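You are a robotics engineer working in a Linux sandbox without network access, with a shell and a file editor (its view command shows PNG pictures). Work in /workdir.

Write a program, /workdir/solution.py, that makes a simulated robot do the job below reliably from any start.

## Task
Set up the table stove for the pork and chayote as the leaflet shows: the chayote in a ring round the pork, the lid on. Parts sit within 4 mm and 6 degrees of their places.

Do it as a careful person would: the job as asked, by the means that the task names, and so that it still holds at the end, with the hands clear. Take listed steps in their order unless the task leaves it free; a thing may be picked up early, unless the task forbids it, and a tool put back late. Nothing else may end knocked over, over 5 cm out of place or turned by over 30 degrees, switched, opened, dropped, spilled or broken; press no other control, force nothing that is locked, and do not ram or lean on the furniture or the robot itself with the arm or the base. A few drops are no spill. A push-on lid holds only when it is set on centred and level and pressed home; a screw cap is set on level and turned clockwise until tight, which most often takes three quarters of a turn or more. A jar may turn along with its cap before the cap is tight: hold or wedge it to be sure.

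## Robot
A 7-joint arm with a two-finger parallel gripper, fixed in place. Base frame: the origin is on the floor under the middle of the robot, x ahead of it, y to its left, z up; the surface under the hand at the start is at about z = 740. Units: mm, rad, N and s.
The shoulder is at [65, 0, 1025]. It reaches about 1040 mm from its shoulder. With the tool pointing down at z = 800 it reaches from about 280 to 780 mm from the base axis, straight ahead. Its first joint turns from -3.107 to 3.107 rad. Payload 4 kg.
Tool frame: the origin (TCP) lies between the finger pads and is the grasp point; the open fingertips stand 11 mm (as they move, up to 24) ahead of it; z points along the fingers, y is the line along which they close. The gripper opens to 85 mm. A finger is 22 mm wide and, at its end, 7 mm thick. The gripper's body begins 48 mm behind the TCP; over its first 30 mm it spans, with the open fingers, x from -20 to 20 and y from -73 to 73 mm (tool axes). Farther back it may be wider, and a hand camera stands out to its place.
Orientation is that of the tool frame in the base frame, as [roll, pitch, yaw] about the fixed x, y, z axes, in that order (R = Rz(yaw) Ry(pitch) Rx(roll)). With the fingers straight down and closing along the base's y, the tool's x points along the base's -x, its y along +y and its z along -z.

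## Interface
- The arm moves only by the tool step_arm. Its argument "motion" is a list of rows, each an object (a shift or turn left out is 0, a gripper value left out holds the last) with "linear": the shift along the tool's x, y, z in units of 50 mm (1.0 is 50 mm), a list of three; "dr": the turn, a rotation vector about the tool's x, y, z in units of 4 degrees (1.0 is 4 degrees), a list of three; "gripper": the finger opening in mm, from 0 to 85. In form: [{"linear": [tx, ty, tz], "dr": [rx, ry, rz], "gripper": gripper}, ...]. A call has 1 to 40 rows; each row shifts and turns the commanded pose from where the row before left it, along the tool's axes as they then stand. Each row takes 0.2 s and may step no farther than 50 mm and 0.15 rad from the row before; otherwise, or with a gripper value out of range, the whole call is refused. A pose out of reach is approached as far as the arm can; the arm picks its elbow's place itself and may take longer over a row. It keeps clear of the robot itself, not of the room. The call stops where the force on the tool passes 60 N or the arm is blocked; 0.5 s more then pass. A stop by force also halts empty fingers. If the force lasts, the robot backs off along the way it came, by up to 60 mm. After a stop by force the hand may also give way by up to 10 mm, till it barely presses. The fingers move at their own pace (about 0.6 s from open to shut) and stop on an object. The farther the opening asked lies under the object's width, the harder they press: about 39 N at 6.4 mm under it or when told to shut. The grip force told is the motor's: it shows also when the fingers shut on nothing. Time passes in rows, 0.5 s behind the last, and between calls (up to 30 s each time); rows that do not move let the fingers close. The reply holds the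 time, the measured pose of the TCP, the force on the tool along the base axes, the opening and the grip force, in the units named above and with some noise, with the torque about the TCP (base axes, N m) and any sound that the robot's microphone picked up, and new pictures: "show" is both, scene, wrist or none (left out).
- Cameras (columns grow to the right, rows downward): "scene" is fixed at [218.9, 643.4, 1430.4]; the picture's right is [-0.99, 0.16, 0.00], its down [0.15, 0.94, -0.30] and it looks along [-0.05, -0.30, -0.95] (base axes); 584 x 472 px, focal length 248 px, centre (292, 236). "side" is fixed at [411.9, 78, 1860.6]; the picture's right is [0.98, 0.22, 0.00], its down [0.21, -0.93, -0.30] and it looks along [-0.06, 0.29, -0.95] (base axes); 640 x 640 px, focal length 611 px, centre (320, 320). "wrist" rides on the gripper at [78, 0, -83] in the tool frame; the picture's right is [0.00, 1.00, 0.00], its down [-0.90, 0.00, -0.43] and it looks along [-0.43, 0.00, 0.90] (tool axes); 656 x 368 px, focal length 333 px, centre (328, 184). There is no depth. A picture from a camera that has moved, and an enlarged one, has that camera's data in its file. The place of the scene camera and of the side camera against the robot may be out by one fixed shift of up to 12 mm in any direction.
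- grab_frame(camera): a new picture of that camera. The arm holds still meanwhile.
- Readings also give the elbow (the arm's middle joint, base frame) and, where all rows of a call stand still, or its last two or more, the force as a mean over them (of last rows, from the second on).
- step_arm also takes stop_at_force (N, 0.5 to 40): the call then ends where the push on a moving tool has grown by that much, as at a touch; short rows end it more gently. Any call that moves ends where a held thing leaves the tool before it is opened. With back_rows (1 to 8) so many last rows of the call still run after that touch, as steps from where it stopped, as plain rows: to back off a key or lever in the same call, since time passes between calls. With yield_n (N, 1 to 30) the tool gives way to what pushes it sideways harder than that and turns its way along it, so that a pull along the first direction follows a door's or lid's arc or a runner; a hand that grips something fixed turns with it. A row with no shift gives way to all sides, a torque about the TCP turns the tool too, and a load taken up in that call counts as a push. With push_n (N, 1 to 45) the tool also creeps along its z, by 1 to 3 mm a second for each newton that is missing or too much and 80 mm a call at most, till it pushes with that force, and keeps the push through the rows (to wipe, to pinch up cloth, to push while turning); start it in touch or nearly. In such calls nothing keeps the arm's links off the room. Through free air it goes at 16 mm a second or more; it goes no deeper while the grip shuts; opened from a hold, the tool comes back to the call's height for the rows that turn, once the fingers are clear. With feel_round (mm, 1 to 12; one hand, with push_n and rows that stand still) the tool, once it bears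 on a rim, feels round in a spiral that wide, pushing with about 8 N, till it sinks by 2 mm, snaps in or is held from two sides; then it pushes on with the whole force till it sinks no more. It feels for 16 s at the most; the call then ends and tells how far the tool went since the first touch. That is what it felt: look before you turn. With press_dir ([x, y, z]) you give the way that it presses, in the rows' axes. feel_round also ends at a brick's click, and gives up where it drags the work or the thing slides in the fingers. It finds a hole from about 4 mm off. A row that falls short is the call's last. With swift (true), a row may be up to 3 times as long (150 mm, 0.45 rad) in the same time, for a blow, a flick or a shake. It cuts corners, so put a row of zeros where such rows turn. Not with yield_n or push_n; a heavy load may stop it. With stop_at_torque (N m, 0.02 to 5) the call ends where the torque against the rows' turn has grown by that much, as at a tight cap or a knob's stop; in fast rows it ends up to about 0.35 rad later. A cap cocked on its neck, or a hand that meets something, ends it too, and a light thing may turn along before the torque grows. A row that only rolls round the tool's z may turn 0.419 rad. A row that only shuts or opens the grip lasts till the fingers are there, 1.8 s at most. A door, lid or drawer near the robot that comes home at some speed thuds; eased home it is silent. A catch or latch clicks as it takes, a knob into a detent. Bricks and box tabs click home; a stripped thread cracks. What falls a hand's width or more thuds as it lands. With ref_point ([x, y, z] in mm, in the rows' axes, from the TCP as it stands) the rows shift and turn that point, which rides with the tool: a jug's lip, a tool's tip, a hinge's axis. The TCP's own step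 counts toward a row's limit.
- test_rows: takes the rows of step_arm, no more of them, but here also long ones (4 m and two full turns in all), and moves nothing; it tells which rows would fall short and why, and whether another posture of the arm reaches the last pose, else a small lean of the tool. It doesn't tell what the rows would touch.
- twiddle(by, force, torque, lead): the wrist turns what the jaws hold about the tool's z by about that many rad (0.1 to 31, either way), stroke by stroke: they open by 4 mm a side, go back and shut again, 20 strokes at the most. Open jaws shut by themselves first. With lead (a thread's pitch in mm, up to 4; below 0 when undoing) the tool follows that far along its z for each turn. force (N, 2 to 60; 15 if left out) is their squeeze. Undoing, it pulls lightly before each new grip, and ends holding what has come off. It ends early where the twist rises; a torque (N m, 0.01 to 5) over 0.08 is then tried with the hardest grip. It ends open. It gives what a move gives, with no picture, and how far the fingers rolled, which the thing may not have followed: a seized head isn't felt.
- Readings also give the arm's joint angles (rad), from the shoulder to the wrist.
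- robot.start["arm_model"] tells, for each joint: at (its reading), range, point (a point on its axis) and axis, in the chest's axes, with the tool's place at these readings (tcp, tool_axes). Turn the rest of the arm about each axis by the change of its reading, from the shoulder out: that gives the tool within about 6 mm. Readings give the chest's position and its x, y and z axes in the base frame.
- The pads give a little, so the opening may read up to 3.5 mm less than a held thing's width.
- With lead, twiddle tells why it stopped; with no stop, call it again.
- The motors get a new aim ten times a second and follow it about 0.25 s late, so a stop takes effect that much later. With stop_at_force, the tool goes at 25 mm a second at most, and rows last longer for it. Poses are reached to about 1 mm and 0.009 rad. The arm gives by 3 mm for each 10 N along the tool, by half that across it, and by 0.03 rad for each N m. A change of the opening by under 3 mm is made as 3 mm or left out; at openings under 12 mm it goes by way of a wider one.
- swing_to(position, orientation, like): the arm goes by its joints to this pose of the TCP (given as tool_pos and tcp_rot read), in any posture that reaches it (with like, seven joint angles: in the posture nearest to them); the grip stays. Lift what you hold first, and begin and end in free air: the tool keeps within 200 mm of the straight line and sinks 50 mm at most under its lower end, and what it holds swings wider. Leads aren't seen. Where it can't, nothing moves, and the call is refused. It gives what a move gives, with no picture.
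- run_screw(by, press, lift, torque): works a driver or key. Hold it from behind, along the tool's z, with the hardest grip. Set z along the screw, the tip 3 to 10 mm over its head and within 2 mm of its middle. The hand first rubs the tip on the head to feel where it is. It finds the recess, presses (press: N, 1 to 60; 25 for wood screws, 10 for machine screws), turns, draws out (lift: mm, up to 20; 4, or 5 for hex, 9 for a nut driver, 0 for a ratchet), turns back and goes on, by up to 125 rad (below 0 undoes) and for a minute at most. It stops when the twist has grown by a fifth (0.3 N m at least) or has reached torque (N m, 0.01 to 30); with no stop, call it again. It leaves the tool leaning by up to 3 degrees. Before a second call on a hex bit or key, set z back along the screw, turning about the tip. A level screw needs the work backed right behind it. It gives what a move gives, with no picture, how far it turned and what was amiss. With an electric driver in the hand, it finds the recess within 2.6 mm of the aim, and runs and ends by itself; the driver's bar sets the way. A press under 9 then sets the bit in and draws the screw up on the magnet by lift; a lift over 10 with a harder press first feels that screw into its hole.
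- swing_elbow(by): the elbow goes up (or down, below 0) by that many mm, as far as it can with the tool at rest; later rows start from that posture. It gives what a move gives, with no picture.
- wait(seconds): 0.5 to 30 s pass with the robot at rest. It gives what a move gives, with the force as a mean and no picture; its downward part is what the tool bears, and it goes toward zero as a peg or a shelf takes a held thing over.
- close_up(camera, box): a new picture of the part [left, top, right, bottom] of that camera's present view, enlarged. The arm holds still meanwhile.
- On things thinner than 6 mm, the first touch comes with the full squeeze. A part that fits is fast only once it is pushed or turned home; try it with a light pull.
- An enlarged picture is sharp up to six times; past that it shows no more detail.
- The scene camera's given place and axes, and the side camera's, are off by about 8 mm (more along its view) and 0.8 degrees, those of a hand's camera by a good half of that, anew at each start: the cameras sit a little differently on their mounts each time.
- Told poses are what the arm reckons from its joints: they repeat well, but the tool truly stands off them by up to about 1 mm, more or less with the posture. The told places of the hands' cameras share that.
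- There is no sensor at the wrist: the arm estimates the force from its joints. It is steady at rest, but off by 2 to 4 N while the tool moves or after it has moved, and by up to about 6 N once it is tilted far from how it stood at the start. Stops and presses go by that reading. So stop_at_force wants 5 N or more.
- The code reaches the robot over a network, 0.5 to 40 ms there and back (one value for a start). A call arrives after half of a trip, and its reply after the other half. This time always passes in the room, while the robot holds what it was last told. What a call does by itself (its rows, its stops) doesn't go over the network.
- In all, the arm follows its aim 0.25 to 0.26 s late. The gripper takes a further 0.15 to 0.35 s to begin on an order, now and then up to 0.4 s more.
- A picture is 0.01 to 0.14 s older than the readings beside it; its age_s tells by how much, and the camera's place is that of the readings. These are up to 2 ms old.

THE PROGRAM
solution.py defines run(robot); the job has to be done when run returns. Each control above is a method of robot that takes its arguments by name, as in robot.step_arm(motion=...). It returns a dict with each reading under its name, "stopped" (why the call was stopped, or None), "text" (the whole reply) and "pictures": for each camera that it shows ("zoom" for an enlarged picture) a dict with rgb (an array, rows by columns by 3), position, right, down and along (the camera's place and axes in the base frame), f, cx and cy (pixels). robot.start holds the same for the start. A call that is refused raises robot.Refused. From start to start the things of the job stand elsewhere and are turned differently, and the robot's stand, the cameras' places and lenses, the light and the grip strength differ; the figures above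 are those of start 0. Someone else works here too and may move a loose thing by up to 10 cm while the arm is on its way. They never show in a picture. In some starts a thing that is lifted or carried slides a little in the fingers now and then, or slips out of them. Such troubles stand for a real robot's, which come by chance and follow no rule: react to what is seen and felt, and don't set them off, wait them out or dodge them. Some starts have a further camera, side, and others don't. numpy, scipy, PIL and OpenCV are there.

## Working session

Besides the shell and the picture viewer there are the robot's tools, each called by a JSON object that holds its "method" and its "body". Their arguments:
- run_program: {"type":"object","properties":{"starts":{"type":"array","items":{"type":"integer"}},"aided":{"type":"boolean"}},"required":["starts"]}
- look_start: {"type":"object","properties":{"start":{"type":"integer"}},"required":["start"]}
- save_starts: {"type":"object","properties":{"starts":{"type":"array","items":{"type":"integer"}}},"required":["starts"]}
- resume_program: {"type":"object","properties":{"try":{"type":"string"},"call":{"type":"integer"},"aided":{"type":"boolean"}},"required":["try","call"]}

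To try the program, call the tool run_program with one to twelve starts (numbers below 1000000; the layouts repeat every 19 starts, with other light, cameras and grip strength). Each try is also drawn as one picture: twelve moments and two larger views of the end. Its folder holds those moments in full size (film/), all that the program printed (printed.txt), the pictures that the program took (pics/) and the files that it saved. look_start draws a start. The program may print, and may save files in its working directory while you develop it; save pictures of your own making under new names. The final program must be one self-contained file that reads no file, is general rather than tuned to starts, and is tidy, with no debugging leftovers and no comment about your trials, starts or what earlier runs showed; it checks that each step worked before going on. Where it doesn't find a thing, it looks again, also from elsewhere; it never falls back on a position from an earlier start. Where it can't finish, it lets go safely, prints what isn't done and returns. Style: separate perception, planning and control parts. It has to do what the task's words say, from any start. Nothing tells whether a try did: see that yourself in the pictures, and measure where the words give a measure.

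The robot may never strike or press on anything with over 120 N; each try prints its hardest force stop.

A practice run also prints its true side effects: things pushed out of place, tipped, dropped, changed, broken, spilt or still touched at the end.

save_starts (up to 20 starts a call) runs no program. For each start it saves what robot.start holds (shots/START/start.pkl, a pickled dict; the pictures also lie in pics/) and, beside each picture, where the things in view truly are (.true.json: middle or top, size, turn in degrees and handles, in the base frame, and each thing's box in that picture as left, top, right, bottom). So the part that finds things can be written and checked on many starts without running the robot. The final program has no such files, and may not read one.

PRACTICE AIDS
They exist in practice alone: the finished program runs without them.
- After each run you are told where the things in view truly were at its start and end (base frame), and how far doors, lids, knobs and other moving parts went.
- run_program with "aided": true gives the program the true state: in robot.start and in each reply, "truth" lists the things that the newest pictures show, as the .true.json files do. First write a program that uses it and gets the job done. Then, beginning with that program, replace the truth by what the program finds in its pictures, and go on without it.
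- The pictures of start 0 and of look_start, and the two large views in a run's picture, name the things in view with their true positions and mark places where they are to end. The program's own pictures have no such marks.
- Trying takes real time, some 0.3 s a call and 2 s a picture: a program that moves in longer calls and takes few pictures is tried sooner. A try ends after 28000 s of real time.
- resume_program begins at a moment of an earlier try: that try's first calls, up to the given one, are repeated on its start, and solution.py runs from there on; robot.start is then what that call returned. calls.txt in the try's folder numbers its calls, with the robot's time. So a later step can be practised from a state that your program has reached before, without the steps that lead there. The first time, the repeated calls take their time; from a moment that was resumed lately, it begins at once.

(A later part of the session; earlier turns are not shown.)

```bash
cd /workdir; ls; ls dev; wc -l dev/src/*
```

```text
dev
pics
runs
shots
solution.py
start0
above.png
b1.py
b2.py
base.py
bias.py
bias2.pkl
bias2.py
build.py
c1.py
c2.py
c3.py
c4.py
calls.py
chain.py
core.py
cov.py
ed.py
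fa.py
fb.py
fg.py
fg2.py
final_021.py
final_023.py
food.npz
food2.npz
jo.py
leaf.png
leafr.png
lib.py
logwrap.py
m1.py
m2.py
m3.py
measure.py
mont.py
mv.py
mv2.py
off.py
p1.py
p2.py
p3.py
probe.py
prof.py
rep.py
rep.sh
seg.sh
sol.py
sol_019.py
src
src_019
src_021
src_023
stitch.py
stop2.py
strip.py
sv.py
t1.py
t2.py
t3.py
t4.py
t5.py
tl.py
trace.py
verify.py
verify021.py
why.py
x_survey.py
  178 dev/src/1_geometry.py
  191 dev/src/2_models.py
  508 dev/src/3_perception.py
  458 dev/src/4_planning.py
  474 dev/src/5_control.py
  210 dev/src/6_job.py
 2019 total
```

```bash
cd /workdir/dev; cat src/6_job.py
```

```text
# ======================================================================================
# Job
# ======================================================================================

AIM, LIMIT = (2.4, 3.6), (3.6, 5.4)     # distance and angle: worth another go, and still right
PAN_AIM = (2.0, 1.6)                    # the food's places hang on the pan's
GOES, ROUNDS = 3, 14                    # for one place: tries at the aim, and tries in all


@dataclass(eq=False)
class Place:
    kind: Kind
    pose: np.ndarray    # in the stove's frame
    goes: int = 0
    rounds: int = 0


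class Job:
    def __init__(self, robot):
        self.arm, self.scene = Arm(robot), Scene()
        self.eyes = Eyes(self.arm, self.scene)
        self.hand = Hand(self.arm, self.eyes, self.scene)
        self.places = [Place(kind, pose) for kind, poses in STEPS for pose in poses]
        self.open_places = list(self.places)

    def run(self):
        """Works through the leaflet till each place is measured to be right."""
        ahead = apply(upright(*SHOULDER[:2], TABLE, heading(wrist(self.arm.pose))), (600, 0, 0))
        with suppress(Blocked):
            self.arm.swing(viewpoint(ahead, 0, 0, height=TABLE + 380))
        self.eyes.survey()
        while place := self._next_place():
            if place.kind is PAN and not place.rounds:
                self._clear_food_from_hob()
            place.rounds += 1
            if place.rounds > ROUNDS:
                raise Unfinished(f"a {place.kind.name} would not go into its place")
            self._work_on(place)
            if place.kind is LID and not self._is_right(place):
                self._uncover_dish()
            if all(self._is_right(other) for other in self.places if other.kind is place.kind):
                self._review(place.kind)

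    def _review(self, finished):
        """After a step, measures again the parts of other steps that nothing holds in place."""
        for thing in self.scene.all(COVER, LID):
            if thing.placed and thing.kind is not finished:
                self._inspect(thing)

    def _goal(self, place):
        """A place in the base frame; in the pan, halfway between the pan's and the stove's."""
        base = self.scene.stove.pose
        for pan in self.scene.all(PAN):
            if pan.placed and (place.kind.soft or place.kind is LID):
                offset = step_between(base @ PAN_PLACE, pan.pose) * (0.5, 0.5, 0, 0, 0, 0.5)
                base = nudged(base @ PAN_PLACE, offset) @ inv(PAN_PLACE)
        return base @ place.pose

    def _occupant(self, place):
        """The part that lies at the place, well or badly."""
        goal = self._goal(place)
        near = [thing for thing in self.scene.all(place.kind) if misfit(thing, goal)[0] < 20]
        return min(near, key=lambda thing: misfit(thing, goal), default=None)

    def _is_right(self, place):
        """Once a part has met the aim, or had its goes, it only has to keep the limit."""
        thing = self._occupant(place)
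        aim = PAN_AIM if place.kind is PAN else AIM
        allowed = aim if place.goes < GOES else LIMIT
        if thing and np.less(misfit(thing, self._goal(place)), allowed).all():
            place.goes = GOES
            return True
        return False

    def _next_place(self):
        """The leaflet's first open step; within it, parts that lie badly come first."""
        self.open_places = [place for place in self.places if not self._is_right(place)]
        step = [place for place in self.open_places if place.kind is self.open_places[0].kind]
        return min(step, key=lambda place: self._occupant(place) is None, default=None)

    def _work_on(self, place):
        """Brings a part to the place, or first moves what hinders that."""
        goal, occupant = self._goal(place), self._occupant(place)
        goals = equivalent_goals(place.kind, goal)
        thing = occupant or self._handiest(place.kind, goals)
        strays = [other for other in self.scene.in_the_way(thing, goal) if self._is_spare(other)]
        if strays:
            if self._inspect(strays[0]):
                self._stage(strays[0])
        elif self._inspect(thing) and not self._is_right(place):
            plan = plan_transfer(self.scene, thing, goals)
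            if plan:
                place.goes += self._execute(plan, True)
            elif occupant and place.goes < GOES:
                place.goes = GOES
            else:
                self._stage(thing)

    def _is_spare(self, thing):
        return all(self._occupant(place) is not thing
                   for place in self.places if place.kind is thing.kind)

    def _handiest(self, kind, goals):
        """Of the parts without a place, one that has fallen into the pan, else an easy one."""
        if not any(map(self._is_spare, self.scene.all(kind))):
            self.eyes.search(kind)
        spare = list(filter(self._is_spare, self.scene.all(kind)))
        if not spare:
            raise Unfinished(f"a {kind.name} was not found")
        spare = [thing for thing in spare if norm(thing.origin - self.scene.hob) < 105] or spare
        best, least = spare[0], np.inf
        for thing in sorted(spare, key=lambda t: tilt(t.pose) // 5) if len(spare) > 1 else ():
            plan = plan_transfer(self.scene, thing, goals)
            if plan and plan.cost < least:
                best, least = thing, plan.cost
            if least < 6:
                break
        return best

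    def _stage(self, thing):
        """Sets the part, or food that is in its way, down on a free spot."""
        neighbours = [piece for piece in self.scene.all(CHAYOTE, PORK)
                      if piece is not thing and thing.distance(piece.origin) < 45]
        for mover in [thing] + sorted(neighbours, key=lambda piece: thing.distance(piece.origin)):
            plan = plan_transfer(self.scene, mover, staging_goals(self.scene, mover))
            if plan:
                self._execute(plan, False)
                return

    def _clear_food_from_hob(self):
        """Moves food aside that the hand could not reach once the pan is on."""
        pan = Thing(PAN, self.scene.stove.pose @ PAN_PLACE)
        later = Scene()
        for piece in self.scene.all(CHAYOTE, PORK):
            later.things = [thing for thing in self.scene.things if thing.kind is not PAN] + [pan]
            later.level_spots = self.scene.level_spots
            goals = equivalent_goals(piece.kind, later.stove.pose @ dict(STEPS)[piece.kind][0])
            if (piece in later.things and pan.distance(piece.origin + (0, 0, 140)) < 70
                    and not plan_transfer(later, piece, goals) and self._inspect(piece)):
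                plan = plan_transfer(self.scene, piece, staging_goals(later, piece))
                if plan:
                    self._execute(plan, False)

    def _uncover_dish(self):
        """Takes a lid that lies badly off the pan, and measures the dish again."""
        def on_pan(lid):
            offset = lid.origin - self.scene.hob
            return norm(offset[:2]) < 150 and offset[2] > 0

        for lid in self.scene.all(LID):
            if on_pan(lid) and self._inspect(lid):
                self._stage(lid)
            if not on_pan(lid):
                self.eyes.inspect_dish()

    def _inspect(self, thing):
        """Measures a part; if it is gone, looks for it and returns False."""
        last_seen = thing.origin
        if self.eyes.inspect(thing):
            return True
        if self.scene.lacks(thing.kind):
            self.eyes.search(thing.kind, last_seen)
        return False

    def _execute(self, plan, onto_stove):
        """Runs a transfer and measures what came of it; tells whether the part was set down."""
        thing, source = plan.thing, plan.thing.pose
        try:
            done = self.hand.transfer(plan)
        except Slipped:
            self._recover(plan)
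            return False
        except (Blocked, Moved):
            self.hand.let_go()
            return False
        if not done:
            self.eyes.inspect_stove()
            return False
        self.scene.vacate(thing.kind, source)
        thing.placed = onto_stove
        if onto_stove and not thing.kind.soft:
            self._inspect(thing)
        covered = thing.kind is LID or any(lid.placed for lid in self.scene.all(LID))
        if not covered and any(piece.placed for piece in self.scene.all(CHAYOTE, PORK)):
            self.eyes.inspect_dish()
        return True

    def _recover(self, plan):
        """Finds a part that has slipped, and measures again what it may have shifted."""
        kind, last_seen = plan.thing.kind, self.arm.pose[:3, 3]
        self.arm.open(plan.grasp.opening)
        self.hand.withdraw()
        self.scene.things.remove(plan.thing)
        self.eyes.search(kind, last_seen)
        for other in self.scene.all(CARTRIDGE, COVER, SUPPORT, BURNER):
            exposed = other.placed and other.distance(last_seen) < 250 and self.scene.is_bare(other)
            if exposed and not kind.soft:
                self._inspect(other)


def run(robot):
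    job = Job(robot)
    try:
        job.run()
    except (Unfinished, Blocked, robot.Refused) as reason:
        job.hand.let_go()
        names = dict.fromkeys(place.kind.name for place in job.open_places)
        print(f"Not done: {', '.join(names)} ({reason}).")
    else:
        print("The stove is set up; each part was measured in its place.")
```

```bash
cd /workdir/dev; cat src/1_geometry.py src/2_models.py
```

```text
"""Sets up the table stove as its leaflet shows.

Cartridge, cover, pan support, burner head, pan, eight chayote pieces in a ring, three pork
pieces inside it, lid. Each part is found with the hand camera, fitted with a model of its
outline, picked, checked in the hand, set down and measured again in its place.

Sections: geometry, models, perception, planning, control, job.
Lengths are in mm and angles in degrees unless a name says otherwise; a pose is a 4 x 4 matrix.
"""
from contextlib import suppress
from dataclasses import dataclass, field
from functools import cached_property, lru_cache
from itertools import product

import cv2
import numpy as np
from numpy.linalg import inv, norm
from scipy import ndimage
from scipy.spatial import ConvexHull
from scipy.spatial.transform import Rotation


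# ======================================================================================
# Geometry
# ======================================================================================

def frame(axes, origin):
    pose = np.eye(4)
    pose[:3, :3], pose[:3, 3] = axes, origin
    return pose


def shift(x=0.0, y=0.0, z=0.0):
    return frame(np.eye(3), (x, y, z))


def turn(x=0.0, y=0.0, z=0.0):
    """The turn by a rotation vector."""
    return frame(cv2.Rodrigues(np.radians([x, y, z]))[0], 0)


def upright(x, y, z, yaw=0.0):
    return shift(x, y, z) @ turn(z=yaw)


def apply(pose, points):
    return np.asarray(points, float) @ pose[:3, :3].T + pose[:3, 3]


def nudged(pose, step):
    """The pose after a step (shift, rotation vector) along its own axes."""
    return pose @ shift(*step[:3]) @ turn(*step[3:])


def step_between(start, end):
    change = inv(start) @ end
    return np.r_[change[:3, 3], Rotation.from_matrix(change[:3, :3]).as_rotvec(degrees=True)]


def levers(pose, hinges):
    """As columns, the pose's step for one degree about each hinge (a point and a direction)."""
    points, directions = apply(inv(pose), hinges[:, 0]), hinges[:, 1] @ pose[:3, :3]
    return np.c_[np.radians(np.cross(points, directions)), directions].T


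def apart(a, b):
    """Distance and angle between two poses."""
    step = step_between(a, b)
    return norm(step[:3]), norm(step[3:])


def tilt(pose):
    return np.degrees(np.arccos(np.clip(pose[2, 2], -1, 1)))


def heading(vector):
    return np.degrees(np.arctan2(vector[1], vector[0]))


def wrapped(angle):
    return (angle + 180) % 360 - 180


def ramp(value, zero, one):
    return np.clip((value - zero) / (one - zero), 0, 1)


def box(x0, x1, y0, y1, z0, z1):
    return np.array(list(product((x0, x1), (y0, y1), (z0, z1))), float)


def bevelled_box(x0, x1, y0, y1, z0, z1, bevel):
    inset = bevel * np.array([[0, 0, 1, -1, 1, -1], [1, -1, 0, 0, 1, -1], [1, -1, 1, -1, 0, 0]])
    return np.vstack([box(*limits) for limits in inset + (x0, x1, y0, y1, z0, z1)])


def rectangle(x0, x1, y0, y1, z):
    return np.array([(x0, y0, z), (x1, y0, z), (x1, y1, z), (x0, y1, z)], float)


def circle(radius, z, x=0.0, sides=48):
    angles = np.arange(sides) * 2 * np.pi / sides
    return np.c_[x + radius * np.cos(angles), radius * np.sin(angles), np.full(sides, z)]


def lathe(profile, x=0.0, sides=32):
    return np.vstack([circle(radius, z, x, sides) for radius, z in profile])


def grid(xs, ys, z):
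    return np.array(list(product(xs, ys, [z])), float)


class Body:
    """A union of convex solids, each given by its corners."""

    def __init__(self, solids):
        self.hulls = [ConvexHull(corners) for corners in solids]
        self.planes = [np.unique(hull.equations.round(4), axis=0) for hull in self.hulls]
        self.corners = np.vstack(solids)

    def surface(self, spacing):
        """Points spread over the solids' faces."""
        points = [self.corners]
        for hull in self.hulls:
            for a, b, c in hull.points[hull.simplices]:
                n = int(np.ceil(max(norm(b - a), norm(c - a)) / spacing))
                i, j = np.nonzero(np.add.outer(np.arange(n + 1), np.arange(n + 1)) <= n)
                points.append(a + np.outer(i / n, b - a) + np.outer(j / n, c - a))
        points = np.vstack(points)
        cells = np.round(points / (0.7 * spacing)) @ (1e8, 1e4, 1)
        return points[np.unique(cells, return_index=True)[1]]

    def distance(self, points):
        """A lower bound of each point's distance from the body; negative inside."""
        return np.min([(points @ p[:, :3].T + p[:, 3]).max(-1) for p in self.planes], axis=0)

    def hides(self, points, eye, margin):
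        """Which points the body, grown by the margin, hides from the eye."""
        hidden = np.zeros(len(points), bool)
        for planes in self.planes:
            at_point = points @ planes[:, :3].T + planes[:, 3] - margin
            fall = at_point - (planes[:, :3] @ eye + planes[:, 3] - margin)
            crossing = at_point / np.where(abs(fall) < 1e-9, 1e-9, fall)
            enter = np.where(fall >= 0, crossing, 0).max(1, initial=0)
            leave = np.where(fall < 0, crossing, 1).min(1, initial=1)
            hidden |= enter < leave
        return hidden


class Outline:
    """Short pieces of edge that show in a picture: rims of convex solids, and sharp loops."""

    def __init__(self, solids, loops=(), spacing=5.0):
        edges = []
        for corners in solids:
            hull = ConvexHull(corners)
            for i, others in enumerate(hull.neighbors):
                for j in others[others > i]:
                    normals = hull.equations[[i, j], :3]
                    if normals[0] @ normals[1] < 0.9999:
                        a, b = corners[np.intersect1d(hull.simplices[i], hull.simplices[j])]
                        edges.append((a, b, normals))
        for loop in loops:
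            edges += [(a, b, np.zeros((2, 3))) for a, b in zip(loop, np.roll(loop, 1, axis=0))]
        pieces = []
        for a, b, normals in edges:
            n = max(1, round(norm(b - a) / spacing))
            pieces += [(a + (b - a) * (k + 0.5) / n, (b - a) / n, *normals) for k in range(n)]
        self.points, self.spans, self.left, self.right = np.swapaxes(pieces, 0, 1)

    def facing(self, eye):
        """Middles and spans of the pieces that are edges as seen from the eye."""
        sight = eye - self.points
        on_rim = (sight * self.left).sum(1) * (sight * self.right).sum(1) <= 0
        return self.points[on_rim], self.spans[on_rim]


# ======================================================================================
# Models: the parts, their places on the leaflet, the hand
# ======================================================================================

TABLE = 740.0       # rough height of the table; the stove's fit gives the exact one
BOARD = 10.0        # thickness of the boards that the parts lie on


@dataclass(frozen=True)
class Colour:
    hue: float          # Lab hue
    leeway: float       # how far the hue may differ
    strength: float     # least chroma, as a share of the lightness


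@dataclass(eq=False)
class Kind:
    name: str
    body: Body
    outline: Outline
    face: float                     # height of what shows best from above
    colour: Colour = None
    paint: np.ndarray = None        # points that have the colour
    period: float = 360.0           # the yaw after which it looks the same
    spin_axis: int = None           # the axis about which it is round
    lookalikes: list = ()           # turns after which it looks nearly the same
    fair_fit: float = 0.5           # share of its outline that close views have to show
    soft: bool = False

    @cached_property
    def cloud(self):
        return self.body.surface(2.5 if self.soft else 5.0)

    def bottom(self, pose):
        return apply(pose, self.body.corners)[:, 2].min()

    def resting(self, pose, height):
        """The pose, raised or lowered till its lowest point is at that height."""
        return shift(z=height - self.bottom(pose)) @ pose


TEAL = Colour(185, 40, 0.10)
HOB = -50.0         # x of the burner's axis in the stove's frame


def stove_kind():
    """Origin on the table; x towards the cartridge bay, y away from the knob."""
    housing, bay = box(-142.4, 42.4, -92.4, 92.4, 6.3, 81.1), box(30, 142, -92.4, 92.4, 6.3, 33.5)
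    fittings = [box(80, 112, -83.7, -70, 30, 56.5), box(-10, 30, -106.5, -92, 22, 62),
                box(135, 138.5, -88, 88, 32, 40), lathe([(14.2, 70), (14.2, 87)], HOB, 12)]
    loops = [rectangle(-142.4, 42.4, -92.4, 92.4, 81.1), circle(72.3, 81.1, HOB, 72),
             circle(14.2, 87, HOB, 24), rectangle(80, 112, -83.7, -70, 56.5)]
    paint = grid(range(-130, 140, 12), range(-80, 81, 16), 81)
    quarter_turns = [upright(HOB, 0, 0, yaw) @ shift(-HOB) for yaw in (90, 180, 270)]
    return Kind("stove", Body([housing, bay] + fittings), Outline([housing, bay], loops), 80,
                TEAL, paint, lookalikes=quarter_turns)


def cartridge_kind():
    """Origin in the middle; the valve points along -y."""
    lying = turn(x=-90)
    profiles = ([(32.8, 65.2), (33.3, 57.6), (33.3, -31.6), (27.8, -42.1), (16.4, -49)],
                [(16, -49), (16, -54.2)], [(2.8, -54.2), (2.8, -65)])
    solids = [apply(lying, lathe(profile)) for profile in profiles]
    bands = [apply(lying, circle(33.3, y, sides=32)) for y in (-27, 3, 27.5, 57.6)]
    paint = grid(range(-24, 25, 6), (-21, -15, -9, -3, 34, 40, 46, 52), 25)
    return Kind("gas cartridge", Body(solids), Outline(solids, bands), 18, Colour(57, 16, 0.55),
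                paint, spin_axis=1, lookalikes=[turn(z=180)])


def cover_kind():
    """Origin in the middle of its lower edge; the grip bar is on the +x side."""
    solids = [box(-48.8, 48.8, -92.3, 92.3, 0, 49.5), bevelled_box(12, 26, -25, 25, 48.5, 65, 2)]
    loops = [rectangle(-48.8, 48.8, -92.3, 92.3, 49.5)]
    paint = grid(range(-40, 41, 8), range(-80, 81, 8), 49.5)
    paint = paint[(abs(paint[:, 0] - 19) > 14) | (abs(paint[:, 1]) > 30)]
    return Kind("cartridge cover", Body(solids), Outline(solids, loops), 49.5, TEAL, paint,
                lookalikes=[turn(z=180)])


def support_kind():
    """Origin under the middle of the ring; the arms lie on the diagonals."""
    foot = [(r, y, z) for y in (-2.9, 2.9) for r, z in ((51, 5.6), (68, 5.6), (68, 34), (40, 34))]
    solids = [apply(turn(z=yaw), piece) for yaw in range(45, 360, 90)
              for piece in (box(40, 85.6, -2.9, 2.9, 33, 41.5), foot)]
    solids.append(lathe([(70.9, 0), (70.9, 5.6)], sides=64))
    return Kind("pan support", Body(solids), Outline(solids, [circle(30.3, 5.6)], 4), 8,
                period=90, lookalikes=[turn(z=a) for a in range(10, 90, 10)], fair_fit=0.38)


def burner_kind():
    solids = [lathe([(26.8, 0), (27.5, 11), (27.5, 13), (24.6, 16)])]
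    paint = lathe([(7, 16), (14, 16), (21, 16)], sides=12)
    return Kind("burner head", Body(solids), Outline(solids, [circle(24.6, 16, sides=32)]), 13,
                Colour(82, 20, 0.55), paint, period=1, spin_axis=2)


def pan_kind():
    """Origin under the middle of the bowl; the handle points along -y."""
    profile = [(91.5, 0), (102.3, 9.5), (110.2, 59), (107.4, 61.7)]
    section = [(r, 0, z) for r, z in profile]
    wall = [np.vstack([apply(turn(z=yaw + side), section) for side in (0, 15)])
            for yaw in range(0, 360, 15)]
    handle = [bevelled_box(-13.5, 13.5, -244.6, -134.3, 45.7, 59.9, 3.8),
              box(-10.8, 10.8, -135, -107.6, 45, 53)]
    floor = lathe([(91.5, 0), (95, 4.5)], sides=24)
    outline = Outline([lathe(profile, sides=64)] + handle, [circle(108.8, 62.4, sides=64)])
    return Kind("pan", Body(wall + handle + [floor]), outline, 60)


def lid_kind():
    knob = lathe([(15.1, 38.3), (17.6, 40.8), (17.6, 49.7), (15.1, 52.2)])
    glass = lathe([(100, 6), (100, 11.1), (55, 22), (10, 26)], sides=24)
    rim = lathe([(104, 0), (112, 6), (112, 10.4)], sides=24)
    loops = [circle(112, 10.4, sides=96), circle(100.6, 11.1, sides=96)]
    return Kind("lid", Body([knob, glass, rim]), Outline([knob], loops), 10, period=1, spin_axis=2)


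def food_kind(name, corners, colour):
    """Origin in the middle; x along the piece."""
    solids = [np.array(corners)]
    return Kind(name, Body(solids), Outline(solids, spacing=2.0), 0, colour, soft=True)


STOVE, CARTRIDGE, COVER, SUPPORT = stove_kind(), cartridge_kind(), cover_kind(), support_kind()
BURNER, PAN, LID = burner_kind(), pan_kind(), lid_kind()
CHAYOTE = food_kind("chayote piece", [
    (-19.7, -13.7, -13.4), (20.5, -16.3, -13.4), (15.2, 12.7, -13.4), (-15.2, 15.4, -13.4),
    (-13.9, -10.7, 13.0), (6.2, -12.2, 9.6), (15.0, -4.0, 7.2), (12.7, 9.2, 6.5),
    (-11.1, 10.3, 10.9)], Colour(117, 22, 0.13))
PORK = food_kind("pork piece", [
    (-17.2, -8.2, 5.5), (-18.0, 10.4, -5.2), (-18.5, 9.3, 3.8), (17.9, -8.1, -4.5),
    (18.2, -10.3, 5.5), (14.5, 11.5, -2.0), (16.3, 8.7, 5.7), (-12.2, -12.8, -5.9),
    (-13.6, -12.4, 4.0), (-14.3, 11.4, -6.1), (-8.6, 13.3, 5.1), (11.9, -13.9, -6.9),
    (16.7, -12.0, 5.4), (10.2, 13.3, -5.4), (10.3, 13.2, 4.8), (-16.3, -11.1, -5.7),
    (-10.3, -11.2, 7.8), (-13.2, 10.0, -8.2), (-12.5, 9.0, 6.9), (16.8, -10.8, -6.0),
    (12.1, -10.6, 8.2), (15.0, 10.2, -8.2), (14.8, 11.4, 3.2), (0.7, 14.2, 0.3),
    (1.8, -14.0, 4.0), (0.0, 0.0, 8.5), (17.3, 4.1, 3.1), (-18.4, 1.7, 0.8),
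    (-12.0, -9.0, -8.2), (12.0, -10.0, -8.2)], Colour(18, 30, 0.17))

PAN_PLACE = upright(HOB, 0, 112, -50)
PAN_FLOOR = 117.0


def ring(kind, radius, angles):
    return [kind.resting(upright(HOB, 0, 0, a) @ upright(radius, 0, 0, 90), PAN_FLOOR + 0.4)
            for a in angles]


# The leaflet's steps: each kind of part with its places in the stove's frame.
STEPS = [
    (CARTRIDGE, [upright(96, -1, 45)]),
    (COVER, [upright(93.5, 0, 33.7)]),
    (SUPPORT, [upright(HOB, 0, 70)]),
    (BURNER, [upright(HOB, 0, 80)]),
    (PAN, [PAN_PLACE]),
    (CHAYOTE, ring(CHAYOTE, 67.7, (90, 135, 45, 180, 0, 225, 315, 270))),
    (PORK, ring(PORK, 27.0, (90, 210, 330))),
    (LID, [upright(HOB, 0, 168)]),
]

SHOULDER = np.array([60.0, 0.0, 1025.0])
UPPER_ARM, FOREARM, HAND_LENGTH = 421.0, 314.0, 310.0
DOWN = turn(x=180)                                              # fingers down, camera ahead
CAMERA = shift(77, 0, -83) @ turn(y=-25.5) @ turn(z=90)         # roughly, in the tool's frame


def fingertip(gap):
    """How far the fingertips stand ahead of the tool's origin."""
    return np.sqrt(57 ** 2 - (gap / 2 - 5.2) ** 2) - 32.3


@lru_cache(maxsize=None)
def fingers(gap):
    """Both fingers with their links, in the tool's frame."""
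    y, z = gap / 2, fingertip(gap)
    link = np.radians(34) - np.arcsin((y - 5.2) / 57)
    joint_y, joint_z = 30.6 + 31.7 * np.cos(link), -83 + 31.7 * np.sin(link)
    pad = [(y, z), (y + 7.5, z), (y + 13, z - 6), (y + 15, z - 40), (y, z - 40)]
    knuckle = [(y + 2, z - 37), (y + 15, z - 37), (y + 29, z - 45), (y + 32, z - 50),
               (joint_y + 7, joint_z), (joint_y + 4, joint_z - 9), (25, -90), (8, -75)]
    return Body([np.array([(x, side * a, b) for a, b in section for x in (-half, half)])
                 for side in (-1, 1) for section, half in ((pad, 11), (knuckle, 18))])


PALM = Body([
    box(-20, 20, -35, 35, -80, -60), box(-38, 38, -42, 42, -145, -78),
    box(-66, -30, -28, 28, -155, -95), box(30, 80, -50, 50, -195, -135),
    apply(CAMERA, box(-22, 22, -22, 22, -32, 0)), lathe([(48, -135), (52, -340)], sides=10)])
```

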